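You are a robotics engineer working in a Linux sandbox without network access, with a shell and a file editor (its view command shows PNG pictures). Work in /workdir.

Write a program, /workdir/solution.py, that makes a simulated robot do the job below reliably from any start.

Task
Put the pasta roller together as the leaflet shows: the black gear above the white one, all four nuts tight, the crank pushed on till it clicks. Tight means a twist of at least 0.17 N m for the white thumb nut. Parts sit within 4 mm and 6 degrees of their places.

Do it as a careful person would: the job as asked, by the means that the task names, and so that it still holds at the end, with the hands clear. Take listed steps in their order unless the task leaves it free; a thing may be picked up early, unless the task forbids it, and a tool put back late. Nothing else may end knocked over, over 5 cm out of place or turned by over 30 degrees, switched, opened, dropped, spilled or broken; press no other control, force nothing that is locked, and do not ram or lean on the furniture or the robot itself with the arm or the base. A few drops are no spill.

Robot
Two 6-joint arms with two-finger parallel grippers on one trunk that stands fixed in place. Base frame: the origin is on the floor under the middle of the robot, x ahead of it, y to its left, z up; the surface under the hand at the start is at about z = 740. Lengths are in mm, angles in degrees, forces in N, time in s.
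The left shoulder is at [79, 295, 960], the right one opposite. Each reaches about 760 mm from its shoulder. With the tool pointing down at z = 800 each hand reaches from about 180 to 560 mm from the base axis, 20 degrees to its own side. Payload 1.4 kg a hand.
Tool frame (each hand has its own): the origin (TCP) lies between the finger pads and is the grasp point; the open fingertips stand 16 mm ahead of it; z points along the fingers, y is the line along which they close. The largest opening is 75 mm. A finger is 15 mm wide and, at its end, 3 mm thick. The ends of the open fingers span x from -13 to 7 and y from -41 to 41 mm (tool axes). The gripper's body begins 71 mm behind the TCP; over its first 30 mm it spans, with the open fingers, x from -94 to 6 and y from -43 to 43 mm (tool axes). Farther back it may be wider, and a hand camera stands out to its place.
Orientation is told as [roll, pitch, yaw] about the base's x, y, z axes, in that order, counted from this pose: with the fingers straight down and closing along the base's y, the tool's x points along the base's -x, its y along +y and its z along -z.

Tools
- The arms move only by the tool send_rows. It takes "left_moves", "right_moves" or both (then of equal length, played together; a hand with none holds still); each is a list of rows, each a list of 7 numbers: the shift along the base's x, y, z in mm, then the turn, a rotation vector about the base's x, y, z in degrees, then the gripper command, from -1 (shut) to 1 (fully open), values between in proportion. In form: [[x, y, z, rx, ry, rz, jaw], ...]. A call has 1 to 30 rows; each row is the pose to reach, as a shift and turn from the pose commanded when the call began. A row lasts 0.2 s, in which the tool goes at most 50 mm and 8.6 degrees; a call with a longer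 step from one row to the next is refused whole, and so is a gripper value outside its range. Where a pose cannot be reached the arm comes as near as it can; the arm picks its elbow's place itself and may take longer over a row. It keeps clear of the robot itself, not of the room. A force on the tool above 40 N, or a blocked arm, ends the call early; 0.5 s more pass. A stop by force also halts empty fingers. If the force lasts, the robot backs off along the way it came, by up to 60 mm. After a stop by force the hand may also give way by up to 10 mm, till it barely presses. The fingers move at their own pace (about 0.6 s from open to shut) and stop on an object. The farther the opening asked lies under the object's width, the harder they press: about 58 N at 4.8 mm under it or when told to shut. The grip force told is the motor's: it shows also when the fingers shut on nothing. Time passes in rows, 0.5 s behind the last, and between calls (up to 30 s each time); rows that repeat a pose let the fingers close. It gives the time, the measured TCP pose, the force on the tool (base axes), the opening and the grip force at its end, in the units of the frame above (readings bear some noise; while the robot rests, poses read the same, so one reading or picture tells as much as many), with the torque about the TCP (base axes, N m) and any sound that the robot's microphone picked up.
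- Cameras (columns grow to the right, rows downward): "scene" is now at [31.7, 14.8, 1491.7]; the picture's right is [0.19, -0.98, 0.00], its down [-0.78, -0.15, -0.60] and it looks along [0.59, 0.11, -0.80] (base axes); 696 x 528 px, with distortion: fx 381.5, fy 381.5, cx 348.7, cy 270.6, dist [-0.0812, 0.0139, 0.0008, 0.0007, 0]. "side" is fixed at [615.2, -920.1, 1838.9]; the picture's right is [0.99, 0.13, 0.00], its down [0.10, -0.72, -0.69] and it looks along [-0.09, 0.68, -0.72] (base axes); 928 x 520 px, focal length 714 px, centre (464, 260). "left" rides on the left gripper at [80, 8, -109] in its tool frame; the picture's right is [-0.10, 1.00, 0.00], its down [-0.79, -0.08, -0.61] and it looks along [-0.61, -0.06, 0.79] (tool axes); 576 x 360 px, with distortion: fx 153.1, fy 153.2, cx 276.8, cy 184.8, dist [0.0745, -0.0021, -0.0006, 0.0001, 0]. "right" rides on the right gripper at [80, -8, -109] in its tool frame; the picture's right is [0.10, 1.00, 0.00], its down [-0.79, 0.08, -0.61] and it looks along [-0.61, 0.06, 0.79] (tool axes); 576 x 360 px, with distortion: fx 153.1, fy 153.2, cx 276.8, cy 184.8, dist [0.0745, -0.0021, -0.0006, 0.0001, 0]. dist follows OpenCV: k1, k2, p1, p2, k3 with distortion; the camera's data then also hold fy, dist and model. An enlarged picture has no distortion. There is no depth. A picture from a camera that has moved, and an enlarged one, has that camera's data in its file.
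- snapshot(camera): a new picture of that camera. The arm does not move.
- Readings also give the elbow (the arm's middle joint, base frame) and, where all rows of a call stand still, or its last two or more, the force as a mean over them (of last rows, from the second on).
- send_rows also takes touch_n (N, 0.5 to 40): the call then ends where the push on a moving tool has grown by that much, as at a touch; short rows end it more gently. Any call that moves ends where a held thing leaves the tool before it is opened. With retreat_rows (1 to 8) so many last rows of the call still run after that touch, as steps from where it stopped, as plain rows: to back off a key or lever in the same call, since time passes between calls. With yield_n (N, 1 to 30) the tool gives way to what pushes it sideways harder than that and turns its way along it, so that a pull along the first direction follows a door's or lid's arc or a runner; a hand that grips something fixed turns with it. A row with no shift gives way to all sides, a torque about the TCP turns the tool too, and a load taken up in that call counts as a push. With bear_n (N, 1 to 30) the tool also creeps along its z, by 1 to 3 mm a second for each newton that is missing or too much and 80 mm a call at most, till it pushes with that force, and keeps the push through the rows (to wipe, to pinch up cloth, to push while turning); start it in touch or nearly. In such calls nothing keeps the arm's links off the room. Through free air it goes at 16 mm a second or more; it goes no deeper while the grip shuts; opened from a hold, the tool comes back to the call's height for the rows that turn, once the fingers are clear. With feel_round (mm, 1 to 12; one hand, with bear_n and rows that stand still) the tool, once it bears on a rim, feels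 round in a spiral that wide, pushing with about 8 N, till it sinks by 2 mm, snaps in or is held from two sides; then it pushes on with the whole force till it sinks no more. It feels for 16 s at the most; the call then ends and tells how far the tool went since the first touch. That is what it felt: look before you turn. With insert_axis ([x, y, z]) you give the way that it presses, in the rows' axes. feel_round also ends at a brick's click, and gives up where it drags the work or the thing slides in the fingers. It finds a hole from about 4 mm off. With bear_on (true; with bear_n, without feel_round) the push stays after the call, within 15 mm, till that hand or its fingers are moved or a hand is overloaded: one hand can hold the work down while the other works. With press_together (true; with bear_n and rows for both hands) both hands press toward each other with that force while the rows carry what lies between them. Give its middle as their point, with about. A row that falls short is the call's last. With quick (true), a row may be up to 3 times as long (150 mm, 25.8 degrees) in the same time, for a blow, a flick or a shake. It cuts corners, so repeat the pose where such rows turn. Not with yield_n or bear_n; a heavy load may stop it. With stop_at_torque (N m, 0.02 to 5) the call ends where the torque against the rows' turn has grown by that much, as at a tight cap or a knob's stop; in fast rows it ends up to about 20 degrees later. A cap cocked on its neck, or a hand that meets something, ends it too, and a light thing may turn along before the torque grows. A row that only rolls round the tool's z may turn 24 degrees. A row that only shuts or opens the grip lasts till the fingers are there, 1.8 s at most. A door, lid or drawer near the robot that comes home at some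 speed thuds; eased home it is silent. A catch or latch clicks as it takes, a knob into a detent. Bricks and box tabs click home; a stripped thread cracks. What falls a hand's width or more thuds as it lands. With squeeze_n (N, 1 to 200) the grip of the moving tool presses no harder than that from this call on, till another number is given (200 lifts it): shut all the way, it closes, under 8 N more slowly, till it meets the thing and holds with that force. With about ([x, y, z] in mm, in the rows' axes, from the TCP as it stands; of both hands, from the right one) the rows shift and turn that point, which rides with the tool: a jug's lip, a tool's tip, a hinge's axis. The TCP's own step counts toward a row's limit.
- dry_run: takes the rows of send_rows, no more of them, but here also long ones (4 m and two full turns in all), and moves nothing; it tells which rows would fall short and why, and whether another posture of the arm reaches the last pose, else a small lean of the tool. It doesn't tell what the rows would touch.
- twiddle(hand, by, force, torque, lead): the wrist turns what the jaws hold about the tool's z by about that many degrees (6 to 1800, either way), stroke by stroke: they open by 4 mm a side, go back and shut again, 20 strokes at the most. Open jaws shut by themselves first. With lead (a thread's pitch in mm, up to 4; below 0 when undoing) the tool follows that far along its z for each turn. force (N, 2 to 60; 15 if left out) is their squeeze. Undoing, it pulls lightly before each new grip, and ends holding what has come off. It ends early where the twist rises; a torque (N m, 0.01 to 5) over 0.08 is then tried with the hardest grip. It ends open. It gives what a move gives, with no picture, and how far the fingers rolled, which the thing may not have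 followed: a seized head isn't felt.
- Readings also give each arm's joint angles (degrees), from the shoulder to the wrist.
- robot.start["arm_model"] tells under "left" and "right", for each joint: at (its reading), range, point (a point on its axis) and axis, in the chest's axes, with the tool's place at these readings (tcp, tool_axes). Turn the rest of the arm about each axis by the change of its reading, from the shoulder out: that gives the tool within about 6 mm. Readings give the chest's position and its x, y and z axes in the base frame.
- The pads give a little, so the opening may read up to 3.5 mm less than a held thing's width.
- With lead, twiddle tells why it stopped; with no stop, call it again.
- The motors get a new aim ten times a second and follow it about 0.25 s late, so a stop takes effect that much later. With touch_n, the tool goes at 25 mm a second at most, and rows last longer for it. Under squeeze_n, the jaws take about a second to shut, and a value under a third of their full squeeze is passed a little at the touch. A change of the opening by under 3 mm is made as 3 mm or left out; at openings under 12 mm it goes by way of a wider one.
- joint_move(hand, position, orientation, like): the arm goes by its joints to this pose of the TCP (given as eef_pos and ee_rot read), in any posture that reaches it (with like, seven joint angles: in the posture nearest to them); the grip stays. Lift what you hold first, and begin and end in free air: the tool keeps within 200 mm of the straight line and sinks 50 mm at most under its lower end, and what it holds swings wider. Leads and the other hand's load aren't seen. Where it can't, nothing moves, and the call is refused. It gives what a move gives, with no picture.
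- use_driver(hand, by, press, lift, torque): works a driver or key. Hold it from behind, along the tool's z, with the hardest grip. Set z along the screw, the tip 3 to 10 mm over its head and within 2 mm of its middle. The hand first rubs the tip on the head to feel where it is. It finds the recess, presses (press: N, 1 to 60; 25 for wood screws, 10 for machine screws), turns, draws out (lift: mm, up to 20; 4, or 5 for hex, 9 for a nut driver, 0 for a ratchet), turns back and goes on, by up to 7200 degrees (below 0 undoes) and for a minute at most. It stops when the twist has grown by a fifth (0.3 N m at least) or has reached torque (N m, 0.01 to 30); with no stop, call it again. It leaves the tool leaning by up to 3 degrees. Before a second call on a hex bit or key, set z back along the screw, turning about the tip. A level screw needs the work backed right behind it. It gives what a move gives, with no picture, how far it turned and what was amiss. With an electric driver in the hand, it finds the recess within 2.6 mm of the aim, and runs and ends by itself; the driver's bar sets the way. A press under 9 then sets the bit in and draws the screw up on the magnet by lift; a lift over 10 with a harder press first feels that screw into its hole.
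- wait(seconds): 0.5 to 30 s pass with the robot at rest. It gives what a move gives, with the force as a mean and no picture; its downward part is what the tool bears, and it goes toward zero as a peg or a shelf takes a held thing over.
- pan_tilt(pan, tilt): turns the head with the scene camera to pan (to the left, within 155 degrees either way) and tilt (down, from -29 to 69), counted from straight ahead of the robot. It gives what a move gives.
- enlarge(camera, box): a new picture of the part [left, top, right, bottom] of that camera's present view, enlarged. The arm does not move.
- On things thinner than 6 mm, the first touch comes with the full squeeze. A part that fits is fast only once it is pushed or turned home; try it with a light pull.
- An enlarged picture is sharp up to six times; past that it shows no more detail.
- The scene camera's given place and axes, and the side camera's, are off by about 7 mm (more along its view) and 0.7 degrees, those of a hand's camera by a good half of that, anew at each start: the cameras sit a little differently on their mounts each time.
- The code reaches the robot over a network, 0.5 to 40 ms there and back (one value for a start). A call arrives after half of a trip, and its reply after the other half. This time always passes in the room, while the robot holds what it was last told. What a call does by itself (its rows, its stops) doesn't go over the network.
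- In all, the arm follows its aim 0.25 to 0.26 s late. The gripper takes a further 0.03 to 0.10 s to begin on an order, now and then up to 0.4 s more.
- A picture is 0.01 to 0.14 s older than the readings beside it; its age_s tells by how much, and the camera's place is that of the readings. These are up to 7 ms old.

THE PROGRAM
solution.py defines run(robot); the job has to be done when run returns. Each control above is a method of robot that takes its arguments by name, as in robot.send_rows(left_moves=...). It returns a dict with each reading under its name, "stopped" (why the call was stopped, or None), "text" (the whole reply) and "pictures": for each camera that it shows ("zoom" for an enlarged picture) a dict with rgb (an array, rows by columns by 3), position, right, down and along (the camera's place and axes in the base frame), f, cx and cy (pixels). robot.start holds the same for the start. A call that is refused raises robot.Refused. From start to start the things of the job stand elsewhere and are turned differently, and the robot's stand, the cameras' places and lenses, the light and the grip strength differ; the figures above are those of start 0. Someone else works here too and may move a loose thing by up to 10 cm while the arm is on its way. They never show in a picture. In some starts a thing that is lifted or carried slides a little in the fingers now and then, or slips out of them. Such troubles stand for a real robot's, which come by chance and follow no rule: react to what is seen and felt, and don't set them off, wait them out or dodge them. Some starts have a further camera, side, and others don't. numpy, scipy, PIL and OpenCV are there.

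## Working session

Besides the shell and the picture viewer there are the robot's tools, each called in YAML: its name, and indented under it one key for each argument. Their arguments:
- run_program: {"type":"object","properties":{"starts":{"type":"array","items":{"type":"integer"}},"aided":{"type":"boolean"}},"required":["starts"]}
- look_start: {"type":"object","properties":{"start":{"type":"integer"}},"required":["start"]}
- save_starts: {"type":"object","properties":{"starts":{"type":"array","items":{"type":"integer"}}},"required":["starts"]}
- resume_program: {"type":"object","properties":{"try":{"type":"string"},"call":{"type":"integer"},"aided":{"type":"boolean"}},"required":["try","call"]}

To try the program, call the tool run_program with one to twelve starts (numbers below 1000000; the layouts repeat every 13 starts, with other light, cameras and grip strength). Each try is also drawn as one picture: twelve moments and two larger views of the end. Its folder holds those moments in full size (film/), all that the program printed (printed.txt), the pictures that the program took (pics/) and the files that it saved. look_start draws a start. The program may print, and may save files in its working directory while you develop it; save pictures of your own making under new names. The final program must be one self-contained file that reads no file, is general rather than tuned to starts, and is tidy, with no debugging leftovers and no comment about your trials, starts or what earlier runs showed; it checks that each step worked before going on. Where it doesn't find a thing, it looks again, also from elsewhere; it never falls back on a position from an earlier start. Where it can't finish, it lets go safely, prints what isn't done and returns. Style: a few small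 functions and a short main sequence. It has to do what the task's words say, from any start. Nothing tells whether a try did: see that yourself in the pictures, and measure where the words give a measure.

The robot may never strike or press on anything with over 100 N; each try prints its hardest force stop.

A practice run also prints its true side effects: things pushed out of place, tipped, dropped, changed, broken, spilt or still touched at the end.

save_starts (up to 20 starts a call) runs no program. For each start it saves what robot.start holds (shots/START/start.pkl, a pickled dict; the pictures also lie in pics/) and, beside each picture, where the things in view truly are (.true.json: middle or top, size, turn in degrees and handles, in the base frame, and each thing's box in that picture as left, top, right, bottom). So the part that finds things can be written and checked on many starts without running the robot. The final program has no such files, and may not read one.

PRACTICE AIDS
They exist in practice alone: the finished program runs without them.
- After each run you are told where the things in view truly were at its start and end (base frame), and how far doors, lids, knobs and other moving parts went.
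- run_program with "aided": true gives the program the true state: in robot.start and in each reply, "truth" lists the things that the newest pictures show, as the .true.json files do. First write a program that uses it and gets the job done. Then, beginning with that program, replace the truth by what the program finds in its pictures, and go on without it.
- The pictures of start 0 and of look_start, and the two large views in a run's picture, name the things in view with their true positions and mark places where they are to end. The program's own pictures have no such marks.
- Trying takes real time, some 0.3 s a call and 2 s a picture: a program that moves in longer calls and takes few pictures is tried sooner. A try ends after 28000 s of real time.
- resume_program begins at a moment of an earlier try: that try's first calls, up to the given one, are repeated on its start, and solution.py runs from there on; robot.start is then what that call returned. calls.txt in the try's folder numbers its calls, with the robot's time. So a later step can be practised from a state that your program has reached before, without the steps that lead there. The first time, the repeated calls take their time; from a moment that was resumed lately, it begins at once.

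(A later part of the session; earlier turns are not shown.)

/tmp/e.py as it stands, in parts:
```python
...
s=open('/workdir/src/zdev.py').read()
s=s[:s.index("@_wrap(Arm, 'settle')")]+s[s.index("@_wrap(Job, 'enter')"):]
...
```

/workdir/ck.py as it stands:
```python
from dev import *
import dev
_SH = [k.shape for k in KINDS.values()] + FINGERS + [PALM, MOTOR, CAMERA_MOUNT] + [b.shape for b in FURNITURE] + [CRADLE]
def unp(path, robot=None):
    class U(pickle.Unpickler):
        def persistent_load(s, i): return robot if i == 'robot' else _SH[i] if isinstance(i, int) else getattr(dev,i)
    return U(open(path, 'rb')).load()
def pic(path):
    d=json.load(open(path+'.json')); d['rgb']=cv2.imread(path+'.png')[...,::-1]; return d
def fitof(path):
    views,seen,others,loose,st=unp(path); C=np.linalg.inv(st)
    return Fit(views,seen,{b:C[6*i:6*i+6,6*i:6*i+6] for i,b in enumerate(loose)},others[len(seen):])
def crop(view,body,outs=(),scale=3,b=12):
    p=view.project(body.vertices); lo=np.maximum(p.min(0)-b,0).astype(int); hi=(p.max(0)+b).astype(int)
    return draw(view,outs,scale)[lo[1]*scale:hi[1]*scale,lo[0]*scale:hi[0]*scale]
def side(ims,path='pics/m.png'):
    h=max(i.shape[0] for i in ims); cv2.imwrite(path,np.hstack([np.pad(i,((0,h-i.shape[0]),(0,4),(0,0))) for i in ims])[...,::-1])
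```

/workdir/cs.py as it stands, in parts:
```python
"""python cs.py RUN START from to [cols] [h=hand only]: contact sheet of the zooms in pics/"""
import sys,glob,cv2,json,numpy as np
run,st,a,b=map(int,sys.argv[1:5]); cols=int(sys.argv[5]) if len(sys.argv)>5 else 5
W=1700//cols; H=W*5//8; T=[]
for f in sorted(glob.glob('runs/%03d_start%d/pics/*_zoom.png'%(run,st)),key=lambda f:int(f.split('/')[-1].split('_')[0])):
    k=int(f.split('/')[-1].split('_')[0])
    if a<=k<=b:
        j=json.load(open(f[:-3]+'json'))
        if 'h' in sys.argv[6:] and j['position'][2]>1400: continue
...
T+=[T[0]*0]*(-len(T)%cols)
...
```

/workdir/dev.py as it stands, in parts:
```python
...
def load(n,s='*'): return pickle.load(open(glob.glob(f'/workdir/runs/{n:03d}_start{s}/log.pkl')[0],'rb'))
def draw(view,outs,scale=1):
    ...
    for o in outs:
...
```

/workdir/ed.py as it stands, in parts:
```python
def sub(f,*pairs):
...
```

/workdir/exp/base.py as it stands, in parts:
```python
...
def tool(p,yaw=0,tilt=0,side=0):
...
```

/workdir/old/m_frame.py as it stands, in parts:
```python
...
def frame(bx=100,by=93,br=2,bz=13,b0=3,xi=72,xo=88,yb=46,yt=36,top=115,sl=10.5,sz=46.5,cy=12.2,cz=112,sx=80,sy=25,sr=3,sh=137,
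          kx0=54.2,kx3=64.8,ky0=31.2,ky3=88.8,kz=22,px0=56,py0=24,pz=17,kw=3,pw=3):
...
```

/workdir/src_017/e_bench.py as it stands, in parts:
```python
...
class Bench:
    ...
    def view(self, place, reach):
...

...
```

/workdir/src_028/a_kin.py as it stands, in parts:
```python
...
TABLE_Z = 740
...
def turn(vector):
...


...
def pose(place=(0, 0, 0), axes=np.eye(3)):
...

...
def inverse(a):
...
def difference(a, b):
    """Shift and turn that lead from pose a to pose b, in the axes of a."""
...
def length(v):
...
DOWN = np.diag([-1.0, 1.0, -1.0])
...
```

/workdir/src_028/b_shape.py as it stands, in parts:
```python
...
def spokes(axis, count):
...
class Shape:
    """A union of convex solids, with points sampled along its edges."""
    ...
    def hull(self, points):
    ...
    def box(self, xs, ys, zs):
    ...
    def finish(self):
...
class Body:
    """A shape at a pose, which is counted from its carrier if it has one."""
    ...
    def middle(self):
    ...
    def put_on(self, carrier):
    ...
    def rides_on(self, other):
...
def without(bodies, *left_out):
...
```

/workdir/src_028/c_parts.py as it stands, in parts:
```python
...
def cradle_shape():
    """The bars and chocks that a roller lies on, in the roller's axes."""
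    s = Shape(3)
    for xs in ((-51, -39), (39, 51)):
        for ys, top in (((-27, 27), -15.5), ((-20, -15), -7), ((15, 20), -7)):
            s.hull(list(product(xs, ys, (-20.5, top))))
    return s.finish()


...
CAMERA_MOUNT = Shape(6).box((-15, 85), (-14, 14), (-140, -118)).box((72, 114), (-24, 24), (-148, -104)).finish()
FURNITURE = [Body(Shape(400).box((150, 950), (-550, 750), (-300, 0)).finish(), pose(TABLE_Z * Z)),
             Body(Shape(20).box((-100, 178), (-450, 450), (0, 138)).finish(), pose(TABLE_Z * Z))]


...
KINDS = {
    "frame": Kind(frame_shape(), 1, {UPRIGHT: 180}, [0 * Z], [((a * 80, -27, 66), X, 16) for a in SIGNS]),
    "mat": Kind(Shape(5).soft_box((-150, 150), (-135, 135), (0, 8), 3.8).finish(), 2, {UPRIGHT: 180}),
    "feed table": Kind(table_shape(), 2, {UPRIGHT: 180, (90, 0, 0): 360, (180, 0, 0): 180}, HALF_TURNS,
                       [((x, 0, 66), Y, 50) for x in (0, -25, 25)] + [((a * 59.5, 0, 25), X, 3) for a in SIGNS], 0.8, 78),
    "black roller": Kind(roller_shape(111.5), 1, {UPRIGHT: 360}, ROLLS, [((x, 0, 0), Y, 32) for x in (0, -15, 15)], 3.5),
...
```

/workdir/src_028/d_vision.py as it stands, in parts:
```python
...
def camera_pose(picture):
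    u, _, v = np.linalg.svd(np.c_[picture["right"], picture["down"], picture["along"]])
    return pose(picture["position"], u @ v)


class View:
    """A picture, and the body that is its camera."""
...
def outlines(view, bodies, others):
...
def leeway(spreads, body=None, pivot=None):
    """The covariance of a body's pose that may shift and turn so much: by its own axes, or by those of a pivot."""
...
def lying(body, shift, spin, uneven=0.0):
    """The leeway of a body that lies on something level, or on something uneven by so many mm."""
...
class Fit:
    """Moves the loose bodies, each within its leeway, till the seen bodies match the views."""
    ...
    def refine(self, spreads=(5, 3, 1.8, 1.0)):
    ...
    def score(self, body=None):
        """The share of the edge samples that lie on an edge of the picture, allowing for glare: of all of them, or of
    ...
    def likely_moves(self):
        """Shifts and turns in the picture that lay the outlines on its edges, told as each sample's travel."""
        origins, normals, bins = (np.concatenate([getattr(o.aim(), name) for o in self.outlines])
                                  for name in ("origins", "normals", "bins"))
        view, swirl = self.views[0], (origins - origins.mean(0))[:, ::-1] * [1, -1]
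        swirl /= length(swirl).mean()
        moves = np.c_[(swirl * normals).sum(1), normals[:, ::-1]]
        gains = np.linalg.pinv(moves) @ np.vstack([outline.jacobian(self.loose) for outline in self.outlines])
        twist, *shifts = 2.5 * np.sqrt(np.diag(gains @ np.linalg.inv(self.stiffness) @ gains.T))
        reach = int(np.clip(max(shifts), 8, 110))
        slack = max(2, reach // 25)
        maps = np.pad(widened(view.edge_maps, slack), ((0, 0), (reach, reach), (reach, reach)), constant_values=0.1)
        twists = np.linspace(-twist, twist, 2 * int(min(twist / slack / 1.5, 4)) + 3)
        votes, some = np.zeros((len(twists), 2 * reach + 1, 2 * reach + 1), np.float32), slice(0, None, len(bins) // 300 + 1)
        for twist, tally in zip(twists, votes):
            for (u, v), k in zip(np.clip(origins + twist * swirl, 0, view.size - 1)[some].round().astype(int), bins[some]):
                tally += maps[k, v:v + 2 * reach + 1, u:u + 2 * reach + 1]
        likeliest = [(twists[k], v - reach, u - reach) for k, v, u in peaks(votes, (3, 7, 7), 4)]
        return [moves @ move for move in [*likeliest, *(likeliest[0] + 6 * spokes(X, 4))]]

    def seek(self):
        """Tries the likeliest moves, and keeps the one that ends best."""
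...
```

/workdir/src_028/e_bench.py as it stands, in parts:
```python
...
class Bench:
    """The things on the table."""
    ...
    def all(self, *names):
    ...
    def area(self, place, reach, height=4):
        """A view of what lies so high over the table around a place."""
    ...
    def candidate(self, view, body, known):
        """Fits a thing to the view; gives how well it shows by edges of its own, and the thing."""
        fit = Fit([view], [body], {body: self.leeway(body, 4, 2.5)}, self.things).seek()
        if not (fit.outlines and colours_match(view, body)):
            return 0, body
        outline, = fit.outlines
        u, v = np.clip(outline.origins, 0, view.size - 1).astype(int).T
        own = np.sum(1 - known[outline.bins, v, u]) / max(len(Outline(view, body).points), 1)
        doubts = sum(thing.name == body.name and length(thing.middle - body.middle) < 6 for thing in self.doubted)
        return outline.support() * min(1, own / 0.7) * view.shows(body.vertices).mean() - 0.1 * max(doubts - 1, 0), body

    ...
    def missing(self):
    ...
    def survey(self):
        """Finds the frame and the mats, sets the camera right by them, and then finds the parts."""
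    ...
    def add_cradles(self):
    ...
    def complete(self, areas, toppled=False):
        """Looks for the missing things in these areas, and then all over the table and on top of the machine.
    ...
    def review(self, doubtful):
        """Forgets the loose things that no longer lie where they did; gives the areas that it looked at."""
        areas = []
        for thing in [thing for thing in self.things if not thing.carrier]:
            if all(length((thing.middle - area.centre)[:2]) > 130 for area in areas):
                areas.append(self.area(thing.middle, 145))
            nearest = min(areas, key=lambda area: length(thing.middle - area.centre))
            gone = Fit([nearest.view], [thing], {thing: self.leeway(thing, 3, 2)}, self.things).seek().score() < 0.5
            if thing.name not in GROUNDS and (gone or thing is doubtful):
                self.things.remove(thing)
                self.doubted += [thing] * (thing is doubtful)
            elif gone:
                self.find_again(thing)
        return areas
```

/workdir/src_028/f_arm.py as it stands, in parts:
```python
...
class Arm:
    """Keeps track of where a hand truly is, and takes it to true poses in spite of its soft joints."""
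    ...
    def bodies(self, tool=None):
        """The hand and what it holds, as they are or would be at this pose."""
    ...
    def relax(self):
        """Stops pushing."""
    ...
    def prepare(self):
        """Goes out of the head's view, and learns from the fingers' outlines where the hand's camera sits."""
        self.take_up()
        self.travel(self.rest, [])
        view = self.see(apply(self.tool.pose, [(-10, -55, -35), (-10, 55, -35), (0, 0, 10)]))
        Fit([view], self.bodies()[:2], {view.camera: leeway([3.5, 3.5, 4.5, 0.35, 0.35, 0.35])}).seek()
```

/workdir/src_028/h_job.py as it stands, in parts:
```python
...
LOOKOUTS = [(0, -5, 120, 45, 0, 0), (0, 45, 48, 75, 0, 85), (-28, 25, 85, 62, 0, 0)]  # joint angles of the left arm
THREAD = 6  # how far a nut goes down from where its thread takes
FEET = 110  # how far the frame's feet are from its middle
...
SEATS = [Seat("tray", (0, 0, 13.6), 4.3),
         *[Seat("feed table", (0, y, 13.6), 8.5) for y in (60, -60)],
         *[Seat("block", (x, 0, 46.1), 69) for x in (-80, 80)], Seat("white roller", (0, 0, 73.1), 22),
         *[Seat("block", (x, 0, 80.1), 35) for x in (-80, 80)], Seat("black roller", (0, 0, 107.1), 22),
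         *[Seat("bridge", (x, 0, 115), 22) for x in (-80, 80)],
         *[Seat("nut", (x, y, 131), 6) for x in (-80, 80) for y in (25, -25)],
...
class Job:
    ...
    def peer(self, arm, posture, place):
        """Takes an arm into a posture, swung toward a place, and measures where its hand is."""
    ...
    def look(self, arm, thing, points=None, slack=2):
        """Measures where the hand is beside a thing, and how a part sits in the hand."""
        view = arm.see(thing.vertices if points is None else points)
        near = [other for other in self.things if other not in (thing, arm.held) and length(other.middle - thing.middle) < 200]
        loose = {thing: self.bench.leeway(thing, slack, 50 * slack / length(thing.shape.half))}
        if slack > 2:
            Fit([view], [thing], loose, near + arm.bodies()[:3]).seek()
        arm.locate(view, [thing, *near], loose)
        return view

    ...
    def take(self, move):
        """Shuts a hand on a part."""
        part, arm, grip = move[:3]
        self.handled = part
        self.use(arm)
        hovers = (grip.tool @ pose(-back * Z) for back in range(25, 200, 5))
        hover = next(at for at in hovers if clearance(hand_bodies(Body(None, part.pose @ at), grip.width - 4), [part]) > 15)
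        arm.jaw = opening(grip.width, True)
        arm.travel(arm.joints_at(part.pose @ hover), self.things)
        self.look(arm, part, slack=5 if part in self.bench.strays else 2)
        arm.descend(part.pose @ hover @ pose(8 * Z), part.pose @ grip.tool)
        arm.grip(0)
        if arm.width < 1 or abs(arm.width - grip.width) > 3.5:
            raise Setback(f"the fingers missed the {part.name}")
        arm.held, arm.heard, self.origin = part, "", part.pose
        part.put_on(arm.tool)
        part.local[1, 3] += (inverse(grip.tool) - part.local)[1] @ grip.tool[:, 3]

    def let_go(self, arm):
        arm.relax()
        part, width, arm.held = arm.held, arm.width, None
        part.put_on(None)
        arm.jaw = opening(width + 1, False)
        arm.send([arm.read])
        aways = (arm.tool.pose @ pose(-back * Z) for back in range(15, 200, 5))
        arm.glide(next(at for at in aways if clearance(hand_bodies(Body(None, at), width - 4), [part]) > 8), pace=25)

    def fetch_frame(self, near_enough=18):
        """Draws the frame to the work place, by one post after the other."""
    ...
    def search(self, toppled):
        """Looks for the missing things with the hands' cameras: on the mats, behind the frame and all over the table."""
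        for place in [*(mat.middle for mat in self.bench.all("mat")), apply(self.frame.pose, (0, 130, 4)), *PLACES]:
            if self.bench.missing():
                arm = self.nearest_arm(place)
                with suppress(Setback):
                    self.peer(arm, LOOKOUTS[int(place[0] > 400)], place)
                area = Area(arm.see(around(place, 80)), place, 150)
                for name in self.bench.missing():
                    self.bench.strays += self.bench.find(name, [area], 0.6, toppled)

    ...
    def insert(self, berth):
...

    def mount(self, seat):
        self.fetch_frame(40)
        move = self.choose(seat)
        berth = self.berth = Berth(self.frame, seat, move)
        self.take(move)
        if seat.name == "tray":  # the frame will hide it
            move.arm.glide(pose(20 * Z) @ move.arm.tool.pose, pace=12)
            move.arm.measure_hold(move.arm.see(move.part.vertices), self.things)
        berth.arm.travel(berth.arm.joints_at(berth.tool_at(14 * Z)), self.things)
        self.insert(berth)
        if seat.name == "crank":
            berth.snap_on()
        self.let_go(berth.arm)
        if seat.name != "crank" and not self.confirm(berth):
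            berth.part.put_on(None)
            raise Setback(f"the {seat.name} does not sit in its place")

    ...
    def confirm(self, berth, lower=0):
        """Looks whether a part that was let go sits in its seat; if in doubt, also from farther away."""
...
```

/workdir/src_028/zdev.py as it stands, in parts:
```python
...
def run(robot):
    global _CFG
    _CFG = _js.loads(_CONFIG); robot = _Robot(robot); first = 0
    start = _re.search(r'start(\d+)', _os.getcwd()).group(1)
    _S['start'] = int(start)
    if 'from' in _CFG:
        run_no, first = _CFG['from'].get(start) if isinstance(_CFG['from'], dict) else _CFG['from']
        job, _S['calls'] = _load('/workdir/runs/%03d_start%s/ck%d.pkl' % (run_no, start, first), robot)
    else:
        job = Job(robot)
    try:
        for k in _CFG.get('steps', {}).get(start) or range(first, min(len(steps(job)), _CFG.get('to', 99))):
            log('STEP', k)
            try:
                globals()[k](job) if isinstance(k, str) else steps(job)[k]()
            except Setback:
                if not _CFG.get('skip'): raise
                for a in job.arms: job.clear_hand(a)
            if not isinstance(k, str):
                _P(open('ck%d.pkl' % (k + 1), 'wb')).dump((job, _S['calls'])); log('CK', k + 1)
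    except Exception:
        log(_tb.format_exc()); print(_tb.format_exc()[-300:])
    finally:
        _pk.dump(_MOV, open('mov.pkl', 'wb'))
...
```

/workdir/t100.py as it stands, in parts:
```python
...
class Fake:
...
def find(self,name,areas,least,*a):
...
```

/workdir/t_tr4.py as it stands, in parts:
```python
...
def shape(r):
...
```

```bash
cd /workdir; sed -n '556,590p' runs/028_start210/calls.txt | tr '\n' ';'; echo; ls runs/028_start210/pics | grep -E '^5[6-9].*png' | tr '\n' ' '; echo; sed -n '408,440p' runs/028_start202/calls.txt | tr '\n' ';'; echo; ls runs/028_start202/pics | grep -E '^4[0-4].*png' | tr '\n' ' '
cat > t_mount.py <<'E'
from ck import *
st=pickle.load(open('shots/0/start.pkl','rb'))
class R: start=st
def arm_view(d,name,k):
    a=Arm(R,name,1 if name=='left' else -1); p=pic(d+'/pics/%03d_zoom'%k); a.tool.local=camera_pose(p)@inverse(a.mount); return a,View(p,a.whole.camera)
def firsts(d): return sorted(int(f.split('/')[-1].split('_')[0]) for f in glob.glob(d+'/pics/*_zoom.png'))[:2]
if __name__=='__main__':
  ims=[]
  for d in sorted(glob.glob('runs/028_*')+glob.glob('runs/024_*')):
    out=[]
    for name,k in zip(('left','right'),firsts(d)):
        a,v=arm_view(d,name,k); f=Fit([v],a.bodies()[:2],{v.camera:leeway([3.5,3.5,4.5,.35,.35,.35])}).seek()
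        out+=['%.2f'%f.score(),(v.camera.local-a.mount)[:3,3].round(1),difference(a.mount,v.camera.local)[3:]]
        if d.endswith('207') and name=='left' or d.endswith('209') and name=='left': ims.append(draw(v,f.outlines,1.5))
    print(d[-3:],*out)
  side(ims)
E
python t_mount.py
```

```text
556 1038.7 s send_rows;557 1039.6 s send_rows;558 1046.5 s send_rows;559 1047.5 s wait;560 1047.5 s enlarge;561 1050.0 s send_rows;562 1051.7 s send_rows;563 1054.2 s send_rows;564 1056.7 s send_rows;565 1059.3 s send_rows;566 1061.8 s send_rows;567 1062.8 s wait;568 1062.8 s enlarge;569 1065.1 s send_rows;570 1066.8 s send_rows;571 1069.5 s send_rows;572 1072.0 s send_rows;573 1074.5 s send_rows;574 1077.3 s send_rows;575 1078.3 s wait;576 1078.3 s enlarge;577 1080.8 s send_rows;578 1082.5 s send_rows;579 1085.2 s send_rows;580 1087.8 s send_rows;581 1090.3 s send_rows;582 1092.8 s send_rows;583 1093.8 s wait;584 1093.8 s enlarge;585 1096.1 s send_rows;586 1098.0 s send_rows;587 1100.0 s send_rows;588 1101.9 s send_rows;589 1104.8 s send_rows;590 1107.5 s send_rows;
562_zoom.png 570_zoom.png 587_zoom.png 588_zoom.png 589_zoom.png 592_zoom.png 
408 843.7 s wait;409 843.7 s enlarge;410 846.2 s send_rows;411 848.4 s send_rows;412 849.3 s send_rows;413 855.3 s send_rows;414 857.2 s send_rows;415 858.2 s send_rows;416 859.4 s send_rows;417 860.7 s send_rows;418 861.7 s wait;419 861.7 s enlarge;420 863.0 s wait;421 863.7 s joint_move;422 865.1 s send_rows;423 866.1 s wait;424 866.8 s joint_move;425 870.6 s send_rows;426 870.6 s enlarge;427 870.8 s enlarge;428 871.0 s enlarge;429 871.2 s enlarge;430 882.1 s enlarge;431 888.5 s send_rows;432 889.5 s wait;433 889.5 s enlarge;434 890.6 s wait;435 891.3 s joint_move;436 896.4 s send_rows;437 897.4 s wait;438 898.1 s joint_move;439 899.6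 s send_rows;440 899.7 s enlarge;
401_zoom.png 409_zoom.png 410_zoom.png 411_zoom.png 412_zoom.png 415_zoom.png 424_zoom.png 432_zoom.png 433_zoom.png 434_zoom.png 435_zoom.png 436_zoom.png 440_zoom.png 447_zoom.png 448_zoom.png 449_zoom.png 100 0.77 [-0.4 -0.7  5.3] [0.04 0.26 0.09] 0.88 [ 2.2 -2.7  3.8] [-0.15 -0.12  0.14]
101 0.75 [ 4.4  2.  -1.1] [-0.08  0.39 -0.31] 0.73 [-0.3 -1.   5.6] [-0.05  0.01 -0.22]
102 0.69 [-0.5 -2.6 -2.5] [-0.21  0.08  0.11] 0.84 [ 2.2 -2.6  5.2] [-0.43 -0.11 -0.48]
103 0.76 [ 6.8 -0.8  0.2] [-0.19 -0.02  0.03] 0.78 [ 2.6 -1.6  1. ] [-0.27  0.08 -0.29]
104 0.73 [ 6.6 -0.8 -2.9] [ 0.03 -0.07  0.13] 0.70 [-2.8  1.3  0.4] [ 0.12  0.12 -0.34]
105 0.82 [ 2.3 -4.   3.2] [ 0.04 -0.01 -0.07] 0.84 [ 2.7 -0.7 -1.4] [ 0.25 -0.17  0.48]
106 0.72 [ 2.   3.3 -3.3] [-0.03  0.15  0.37] 0.72 [ 1.7 -0.7  1.9] [-0.17  0.06  0.33]
107 0.71 [ 1.2 -3.2 -4.5] [-0.36 -0.16 -0.07] 0.78 [1.7 1.9 4.5] [-0.19 -0.05 -0.24]
108 0.79 [ 9.7 -1.6 -3.7] [ 0.16 -0.04 -0.08] 0.75 [0.1 2.7 0.3] [-0.16  0.19  0.16]
109 0.72 [ 2.5 -4.1 -3.1] [-0.35 -0.05  0.03] 0.86 [ 4.5 -2.3  0.7] [-0.15  0.06 -0.11]
110 0.76 [ 4.9  1.1 -1.9] [-0.03 -0.06 -0.13] 0.80 [ 6.   2.2 -2.8] [-0.21 -0.21  0.27]
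111 0.77 [ 3.2 -1.2  0.3] [-0.06  0.21 -0.37] 0.74 [ 3.5 -0.6  1.9] [-0.19 -0.02 -0.02]
200 0.77 [ 0.9 -2.7  4.8] [-0.29 -0.07  0.1 ] 0.82 [-0.3 -4.7  3.1] [-0.13  0.14  0.09]
201 0.75 [-0.4  1.7  1.5] [-0.19 -0.05  0.33] 0.78 [ 0.3  0.3 -1.9] [-0.1   0.1   0.39]
202 0.70 [ 2.8 -1.6 -2.1] [-0.07 -0.37 -0.28] 0.68 [ 7.5 -0.5 -4.9] [0.13 0.03 0.04]
203 0.74 [0.1 0.2 0.2] [0.21 0.07 0.45] 0.78 [4.3 4.8 2.1] [-0.24  0.24 -0.11]
204 0.78 [-0.5 -0.9  2.9] [ 0.1  -0.32 -0.1 ] 0.75 [ 7.1 -3.6  0.2] [-0.24 -0.   -0.03]
205 0.80 [ 6.1 -5.  -1.5] [ 0.15  0.04 -0.11] 0.77 [5.7 0.8 1.2] [-0.13 -0.08 -0.04]
206 0.77 [-0.9 -0.9  5.1] [ 0.09  0.1  -0.55] 0.83 [5.2 5.5 1.6] [0.2  0.09 0.16]
207 0.43 [-0.   3.5  5.4] [-0.2  -0.07  0.14] 0.76 [ 0.4 -0.7  3.3] [-0.3  -0.19  0.19]
208 0.79 [ 9.1  0.8 -1.8] [ 0.13 -0.05 -0.03] 0.80 [ 2.7 -1.6 -2.7] [-0.1   0.03 -0.25]
209 0.79 [1.5 2.4 0.3] [-0.2  -0.15  0.18] 0.80 [-0.   0.9 -1.5] [-0.01 -0.11  0.07]
210 0.85 [2.4 1.4 1.9] [-0.01  0.24  0.29] 0.82 [5.4 0.4 4. ] [ 0.13 -0.15  0.  ]
211 0.78 [-2.3 -1.1  6.5] [-0.11  0.32 -0.2 ] 0.85 [ 3.4 -0.4  5.5] [0.02 0.09 0.39]
```

View /workdir/pics/m.png

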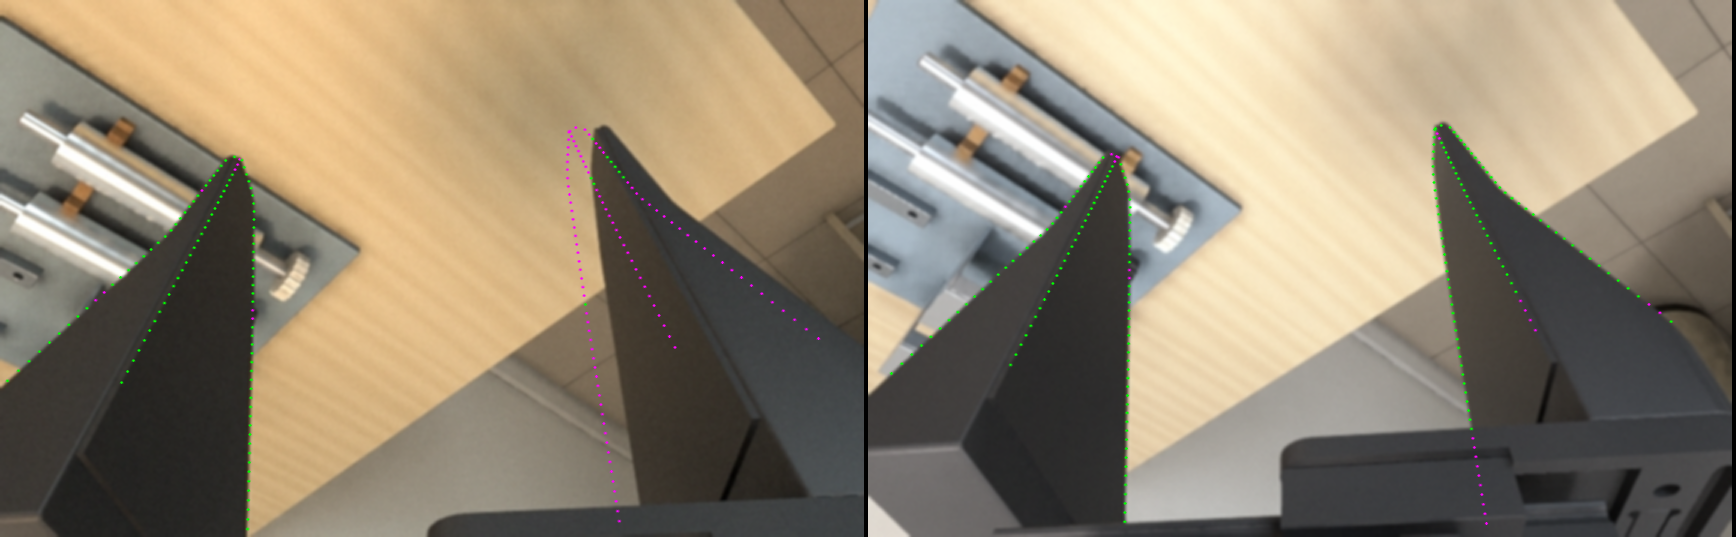

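```bash
cd /workdir && python - <<'E'
from ed import *
sub('f_arm.py','''        Fit([view], self.bodies()[:2], {view.camera: leeway([3.5, 3.5, 4.5, 0.35, 0.35, 0.35])}).seek()
''','''        results = []
        for ahead in range(-16, 17, 8):
            view.camera.local = self.mount @ pose(ahead * Z)
            fit = Fit([view], self.bodies()[:2], {view.camera: leeway([3.5, 3.5, 4.5, 0.35, 0.35, 0.35])}).seek()
            results.append((fit.score() - 0.004 * abs(ahead), view.camera.local))
        _, view.camera.local = max(results, key=lambda result: result[0])
''')
E
cat > cl.py <<'E'
"""python cl.py RUN START pic_from pic_to: calls between two zoom pictures"""
import sys,glob
d='runs/%03d_start%s'%(int(sys.argv[1]),sys.argv[2]); a,b=map(int,sys.argv[3:5])
Z=sorted(int(f.split('/')[-1].split('_')[0]) for f in glob.glob(d+'/pics/*_zoom.png')); k=-1; t0=0; out=[]
for l in open(d+'/calls.txt'):
    n,t,_,w=l.split()[:4]; t=float(t)
    if w=='enlarge': k+=1; w='PIC%d(call %s)'%(Z[k],n)
    if k>=0 and a<=Z[k]<b or w.startswith('PIC%d('%b): out.append('%s %.1f'%(w.replace('send_rows','r'),t-t0))
    t0=t
print('; '.join(out))
E
python cl.py 28 210 562 592; python cl.py 28 209 430 470 | cut -c1-900
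cat > /tmp/m2.py <<'E'
import sys; sys.path.insert(0,'/workdir')
from t_mount import *
Arm.take_up=lambda s:0; Arm.travel=lambda *a:0
for d in ['runs/028_start207','runs/024_start108','runs/028_start202','runs/028_start211']:
    out=[]
    for name,k in zip(('left','right'),firsts(d)):
        a,v=arm_view(d,name,k); a.see=lambda p:v; a.prepare(); f=Fit([v],a.bodies()[:2],{v.camera:leeway([.01]*6)}).refine((1,))
        out+=['%.2f'%f.score(),(v.camera.local-a.mount)[:3,3].round(1),difference(a.mount,v.camera.local)[3:]]
    print(d[-3:],*out)
E
python /tmp/m2.py; python - <<'E'
import cv2,numpy as np
R='/workdir/runs/028_start'
L=[R+'202/pics/%d_zoom.png'%k for k in (432,433,434,435,436,424)]
T=[cv2.resize(cv2.imread(f),(580,440)) for f in L]
cv2.imwrite('/workdir/pics/m.png',np.vstack([np.hstack(T[:3]),np.hstack(T[3:])]))
E
```

```text
PIC562(call 513) 0.0; r 2.1; r 2.1; r 2.1; r 0.9; r 6.9; r 2.9; wait 1.0; PIC570(call 521) 0.0; r 2.8; r 2.5; r 1.8; r 1.3; r 0.7; r 1.2; r 1.3; r 1.0; joint_move 0.7; wait 1.0; joint_move 0.7; r 4.3; wait 1.0; joint_move 0.7; r 1.5; PIC587(call 537) 0.0; PIC588(call 538) 0.1; PIC589(call 539) 0.1; r 6.5; wait 1.0; PIC592(call 542) 0.0

207 0.80 [-4.7  0.1 13.6] [-0.17 -0.01 -0.17] 0.76 [ 0.4 -0.7  3.3] [-0.3  -0.19  0.19]
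108 0.79 [ 9.7 -1.6 -3.7] [ 0.16 -0.04 -0.08] 0.75 [0.1 2.7 0.3] [-0.16  0.19  0.16]
202 0.71 [ 2.8 -1.6 -2.1] [-0.07 -0.37 -0.28] 0.68 [ 7.5 -0.5 -4.9] [0.13 0.03 0.04]
211 0.77 [-2.3 -1.1  6.5] [-0.11  0.32 -0.2 ] 0.85 [ 3.4 -0.4  5.5] [0.02 0.09 0.39]
```

View /workdir/pics/m.png

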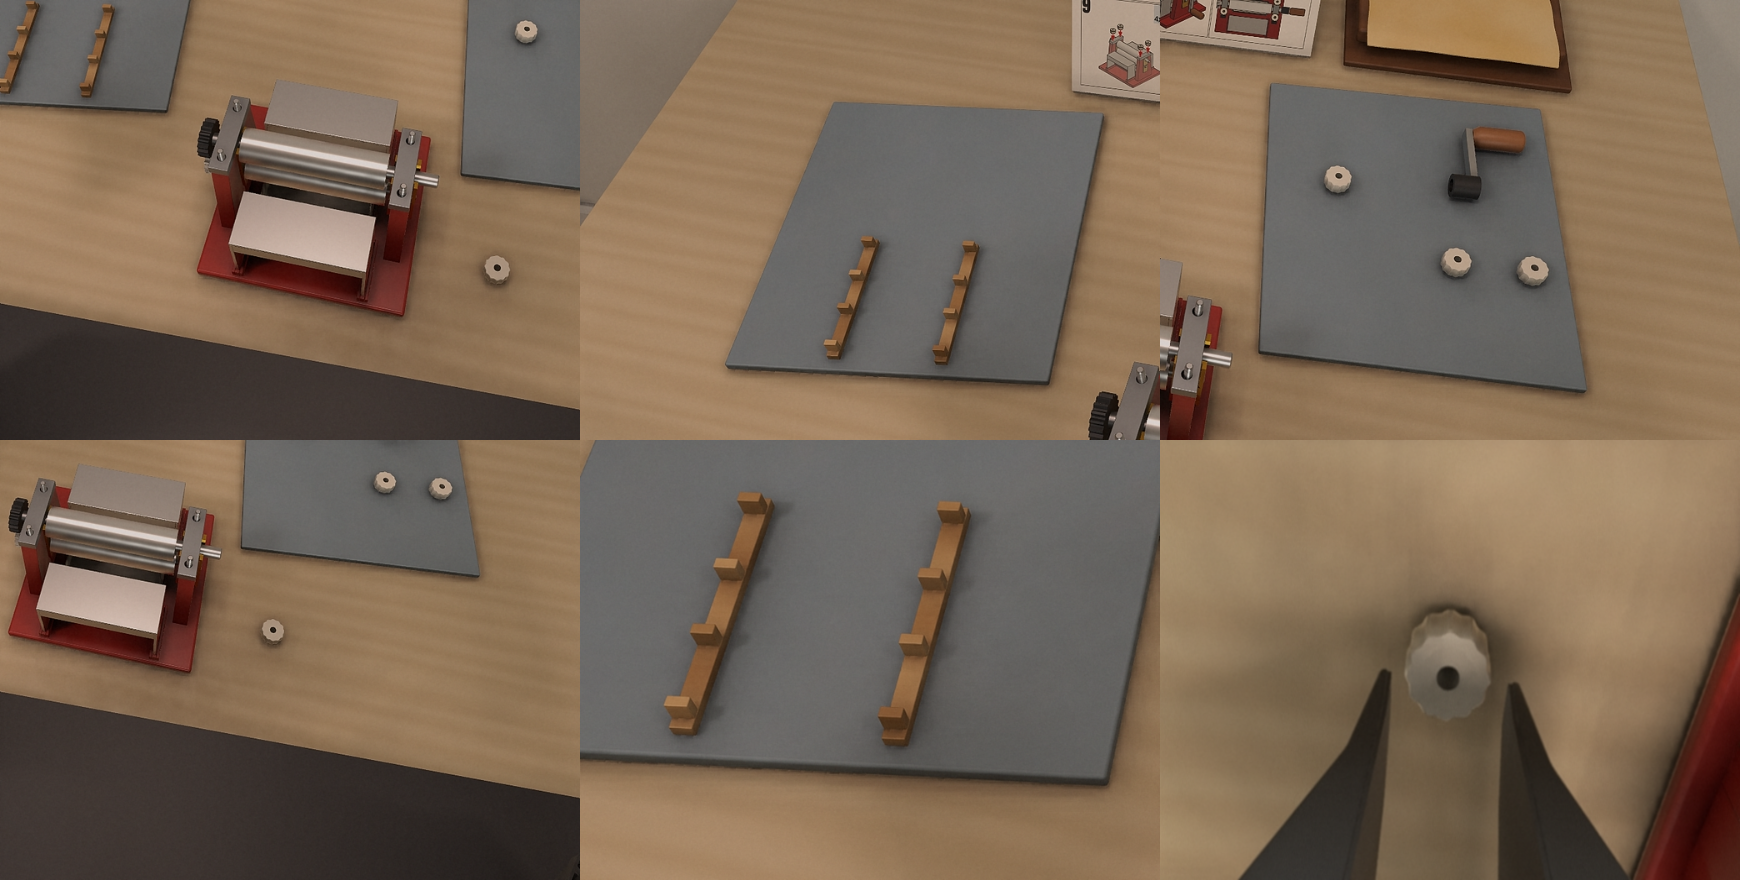

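```bash
cd /workdir && cat > t_re.py <<'E'
"""offline replay of take_stock's scene part in a tidy run"""
from t100 import *
import t100
def zooms(d): return sorted(int(f.split('/')[-1].split('_')[0]) for f in glob.glob(d+'*_zoom.png') if json.load(open(f[:-3]+'json'))['position'][2]>1400)
def setup(run,start,frame,mounted,lo,hi):
    d='runs/%03d_start%d/pics/'%(run,start); Zs=zooms(d)
    Bench.find=of; b=Bench(Fake(d,[k for k in Zs if k<30])); b.survey(); b.add_cradles(); Bench.find=find
    b.robot=Fake(d,[k for k in Zs if lo<=k<=hi]); F,=b.all('frame'); F.local=pose((*frame[:2],740),turn(frame[2]*Z))
    for seat in SEATS[:mounted]:
        p=min((x for x in b.all(seat.name) if not x.carrier),key=lambda x:x.middle[0]); p.carrier,p.local=F,pose(seat.place)@pose(-6*Z*(seat.name=='nut'))
    f=Fit([b.area(F.middle,145).view],[t for t in b.things if t.rides_on(F)],{F:lying(F,8,2)}).seek(); print('frame',f.score(),F.middle)
    return b,d
if __name__=='__main__':
    b,d=setup(28,202,(335,75,-92),11,432,436)
    areas=b.review(None); print(b.missing()); b.find('nut',areas,.68,True); b.find('nut',areas,.57,True)
    from t_mount import arm_view
    for dd,k in (('runs/028_start202',424),('runs/028_start202',415),('runs/028_start210',558),('runs/028_start210',673),('runs/028_start210',757),('runs/028_start207',575)):
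        a,v=arm_view(dd,'right',k); res=[]
        for back in range(15,45,4):
            n=Body(KINDS['nut'].shape,a.tool.pose@pose((0,0,back+22))@pose(axes=DOWN),name='nut'); f=Fit([v],[n],{n:leeway([5,5,3,2,2,1])},[]).seek(); res.append(f.score())
        print(dd[-3:],k,np.array(res),v.image.mean(),np.percentile(v.image,90))
E
python t_re.py 2>&1 | cut -c1-250
```

```text
frame 0.6795007069694875 [337.58  84.29 808.49]
['nut']
nut 0.68 91*[ 576 -111] z1 73*[435 352] z0 71[504 360] z0 64[ 573 -110] z0 53[511 369] z0 49[490 448] z1
nut 0.57 71[504 360] z0 53[511 369] z0 49[490 448] z1 47[459 453] z0 47[378 211] z0 47[424 438] z0
202 424 [0.63 0.64 0.64 0.64 0.64 0.64 0.64 0.32] 103.81435 155.85635
202 415 [0.58 0.59 0.6  0.6  0.6  0.6  0.6  0.59] 84.821175 110.6326
210 558 [0.61 0.61 0.6  0.59 0.56 0.35 0.31 0.28] 136.1404 209.90585
210 673 [0.58 0.58 0.58 0.58 0.58 0.57 0.57 0.36] 125.2384 190.95862
210 757 [0.6  0.6  0.6  0.6  0.58 0.54 0.34 0.28] 122.07679 183.94742
207 575 [0.64 0.64 0.63 0.63 0.62 0.61 0.6  0.59] 126.29827 196.33269
```

```bash
cd /workdir && cat > /tmp/a.py <<'E'
import sys; sys.path.insert(0,'/workdir')
from t_mount import *
rng=np.random.default_rng(0)
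for dd,k in (('runs/028_start202',424),('runs/028_start210',558),('runs/028_start210',673),('runs/028_start210',757),('runs/028_start210',840),('runs/028_start207',575)):
    a,v=arm_view(dd,'right' if k in(424,558,575) else 'left',k); a.width=29.8
    Fit([v],a.bodies()[:2],{v.camera:leeway([3.5,3.5,4.5,.35,.35,.35])}).seek()
    n=Body(KINDS['nut'].shape,a.tool.pose@pose((0,0,45))@pose(axes=DOWN),name='nut'); s0=Fit([v],[n],{n:leeway([5,5,3,2,2,1])},[]).seek().score(); P=n.pose
    out=[]
    for slack in (2,4,7):
        r=[]
        for _ in range(6):
            n.local=pose(rng.normal(0,1.5,3))@P; r.append(Fit([v],[n],{n:lying(n,slack,50*slack/18)},a.bodies()[:3]).seek().score())
        out.append(np.array(r))
    print(dd[-3:],k,'%.2f'%s0,*out)
E
cat > /tmp/b.py <<'E'
import sys; sys.path.insert(0,'/workdir')
from t_re import *
b,d=setup(28,202,(335,75,-92),11,432,436)
areas=b.review(None); b.find('nut',[b.area((302,-92),145)],.68,True)
E
python /tmp/a.py & python /tmp/b.py; wait; python cl.py 28 202 415 432; python cs.py 28 208 95 124 5
```

```text
202 424 0.64 [0.65 0.65 0.64 0.65 0.63 0.65] [0.65 0.64 0.64 0.64 0.65 0.64] [0.66 0.67 0.64 0.66 0.65 0.65]
210 558 0.60 [0.6  0.58 0.6  0.6  0.61 0.6 ] [0.61 0.61 0.6  0.55 0.6  0.62] [0.57 0.6  0.53 0.6  0.61 0.6 ]
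210 673 0.58 [0.57 0.58 0.6  0.59 0.58 0.56] [0.56 0.58 0.59 0.6  0.58 0.58] [0.52 0.6  0.58 0.57 0.56 0.58]
210 757 0.60 [0.6  0.53 0.61 0.6  0.53 0.6 ] [0.61 0.61 0.61 0.54 0.59 0.57] [0.58 0.61 0.61 0.62 0.56 0.6 ]
210 840 0.63 [0.58 0.53 0.61 0.63 0.59 0.67] [0.56 0.58 0.66 0.65 0.63 0.63] [0.66 0.64 0.59 0.62 0.61 0.59]
207 575 0.63 [0.62 0.64 0.61 0.63 0.56 0.61] [0.59 0.66 0.63 0.65 0.65 0.63] [0.64 0.63 0.66 0.63 0.64 0.64]
frame 0.6795007069694875 [337.58  84.29 808.49]
nut 0.68 70*[300 -94] z1 49[303 -95] z0 0[382  14] z0 0[377  34] z0
PIC415(call 373) 0.0; r 2.0; r 1.5; r 5.8; r 1.7; r 0.7; r 1.3; r 1.3; wait 1.0; PIC424(call 382) 0.0; wait 1.2; joint_move 0.7; r 1.1; wait 1.0; joint_move 0.8; r 4.0; PIC432(call 389) 0.0
20
```

View /workdir/pics/m.png

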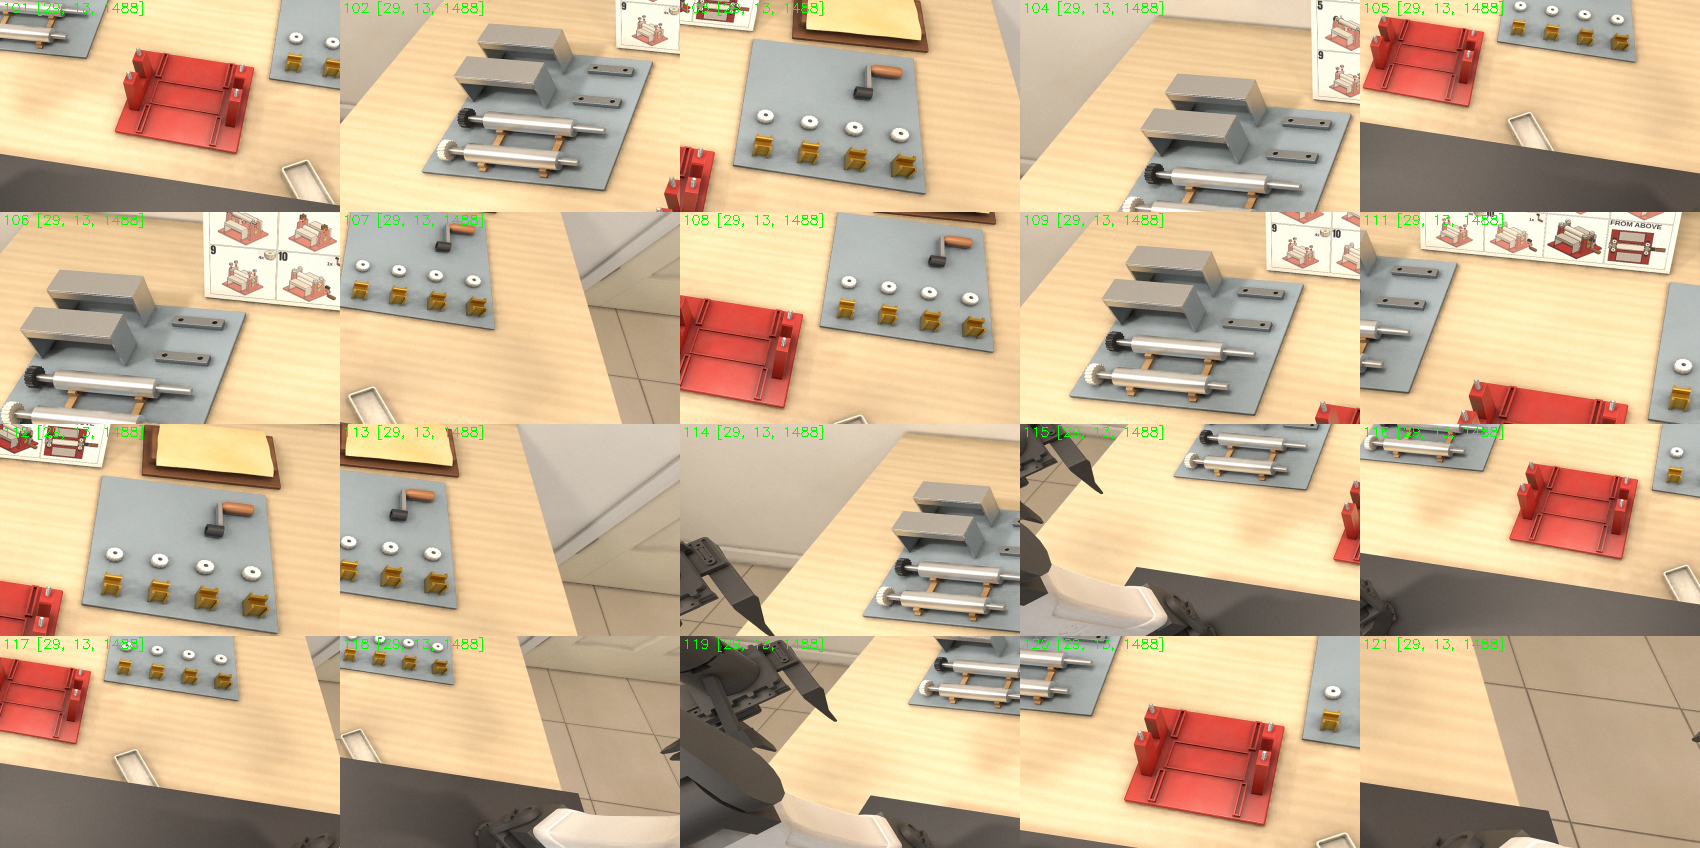

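```bash
cd /workdir && python - <<'E'
from ed import *
sub('c_parts.py','''        for ys, top in (((-27, 27), -15.5), ((-20, -15), -7), ((15, 20), -7)):
            s.hull(list(product(xs, ys, (-20.5, top))))
''','''        for ys, top in (((-27, 27), -15.5), ((-20, -15), -7), ((15, 20), -7)):
            s.box(xs, ys, (-20.5, top))
''')
sub('d_vision.py','for move in [*likeliest, *(likeliest[0] + 6 * spokes(X, 4))]]','for move in [*likeliest, *(likeliest[0] + 6 * spokes(X, 4)), 0 * X]]')
sub('e_bench.py','''        fit = Fit([view], [body], {body: self.leeway(body, 4, 2.5)}, self.things).seek()
''','''        fit = Fit([view], [body], {body: self.leeway(body, 4, 2.5)}, [*self.things, ROBOT_BASE]).seek()
''','''length(thing.middle - body.middle) < 6 for thing in self.doubted)
''','''length(thing.middle - body.middle) < length(body.shape.half) for thing in self.doubted)
''','- 0.1 * max(doubts - 1, 0), body','- 0.06 * doubts, body',
'self.doubted += [thing] * (thing is doubtful)','self.doubted += [thing] * (thing is doubtful and thing in self.strays)')
sub('c_parts.py','''FURNITURE = [Body(Shape(400).box((150, 950), (-550, 750), (-300, 0)).finish(), pose(TABLE_Z * Z)),
             Body(Shape(20).box((-100, 178), (-450, 450), (0, 138)).finish(), pose(TABLE_Z * Z))]
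''','''ROBOT_BASE = Body(Shape(20).box((-100, 178), (-450, 450), (0, 138)).finish(), pose(TABLE_Z * Z))
FURNITURE = [Body(Shape(400).box((150, 950), (-550, 750), (-300, 0)).finish(), pose(TABLE_Z * Z)), ROBOT_BASE]
''')
sub('h_job.py','''        part.put_on(arm.tool)
''','''        self.bench.strays = without(self.bench.strays, part)
        part.put_on(arm.tool)
''','''    def let_go(self, arm):
        arm.relax()
        part, width, arm.held = arm.held, arm.width, None
        part.put_on(None)
''','''    def let_go(self, arm, carrier=None):
        arm.relax()
        part, width, arm.held = arm.held, arm.width, None
        part.put_on(carrier)
''','''    def mount(self, seat):
        self.fetch_frame(40)
''','''    def bring(self, seat):
        self.fetch_frame(40)
''','''        self.let_go(berth.arm)
        if seat.name != "crank" and not self.confirm(berth):
            berth.part.put_on(None)
''','''        self.let_go(berth.arm, self.frame)

    def mount(self, seat):
        """Brings a part into its seat, unless that is done, and looks whether it sits right."""
        if not (self.berth and self.berth.seat is seat and self.berth.part.carrier is self.frame):
            self.bring(seat)
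        if seat.name != "crank" and not self.confirm(self.berth):
            self.berth.part.put_on(None)
''','''other not in (thing, arm.held) and length(other.middle - thing.middle) < 200]
''','''other not in (thing, arm.held) and length(other.middle - thing.middle) < 200]
''','self.peer(arm, LOOKOUTS[int(place[0] > 400)], place)','self.peer(arm, LOOKOUTS[1] if place[0] > 400 else NEAR_LOOKOUT, place)',
'''THREAD = 6 ''','''NEAR_LOOKOUT = (0, 5, 95, 80, 0, 0)
THREAD = 6 ''')
E
cat > /tmp/b.py <<'E'
import sys; sys.path.insert(0,'/workdir')
from t_re import *
ims=[]
for st,fr,n,lo,hi,spot in ((202,(335,75,-92),11,432,436,(302,-92)),(210,(341,83,-92),13,841,852,(296,-85))):
    b,d=setup(28,st,fr,n,lo,hi)
    areas=b.review(None)+[b.area(spot,145)]; b.find('nut',areas,.68,True); b.find('block',areas,.9,True); b.find('bridge',areas,.9,True)
    v=b.area(b.all('cradle')[0].middle+[0,-45,0],40).view; ims.append(draw(v,outlines(v,b.all('cradle'),b.things),1.2))
side(ims)
E
cat > /tmp/a.py <<'E'
import sys; sys.path.insert(0,'/workdir')
from t_re import *
b,d=setup(28,208,(346,83,-92),0,100,121)
areas=b.review(None); areas+=[b.area((302,-92),145)]; b.complete(areas,True)
v=areas[-1].view; cv2.imwrite('pics/m2.png',draw(v,outlines(v,b.all('tray')+[ROBOT_BASE],[ROBOT_BASE]),1.2)[...,::-1])
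E
python /tmp/a.py > /tmp/a.txt 2>&1 & python /tmp/b.py; wait; cat /tmp/a.txt; python - <<'E'
import cv2,numpy as np
a,b=cv2.imread('/workdir/pics/m.png'),cv2.imread('/workdir/pics/m2.png'); m=np.hstack([a,b]); cv2.imwrite('/workdir/pics/m.png',cv2.resize(m,None,fx=.75,fy=.75,interpolation=cv2.INTER_AREA))
E
```

```text
frame 0.6795007069694875 [337.58  84.29 808.49]
nut 0.68 91*[ 576 -111] z1 70*[300 -94] z1 64[ 573 -110] z0 49[303 -95] z0 47[378 211] z0 45[459 453] z0
block 0.9 38[687 306] z-1 34[ 699 -128] z0 32[ 695 -124] z-1 31[700 -63] z-1 30[411 368] z0 29[419 280] z0
bridge 0.9 50[410 303] z0 46[415 302] z1 46[662 296] z0 44[ 402 -279] z0
frame 0.6612136095009988 [342.72  82.09 808.44]
nut 0.68 83*[ 505 -291] z1 67[294 -86] z1 60[ 503 -289] z0 54[291 -86] z0 50[457 363] z0 44[463 453] z0
block 0.9 37[395 290] z0 36[305 -88] z0 32[ 639 -277] z0 31[ 696 -187] z0 31[400 347] z0 30[398 388] z0
bridge 0.9 41[407 -94] z1 40[398 397] z1 38[ 408 -286] z1 37[401 425] z1
frame 0.8445493870651654 [345.75  90.98 808.52]
tray 0.68 49[ 197 -120] z1 45[660 317] z1 41[693 351] z1
tray 0.57 49[ 197 -120] z1 45[660 317] z1 41[693 351] z1
tray 0.52 55*[ 286 -491] z1 49[ 197 -120] z1 48[ 726 -231] z1
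tray 0.45 50*[ 285 -492] z1 32[ 317 -523] z1 31[ 285 -537] z1
```

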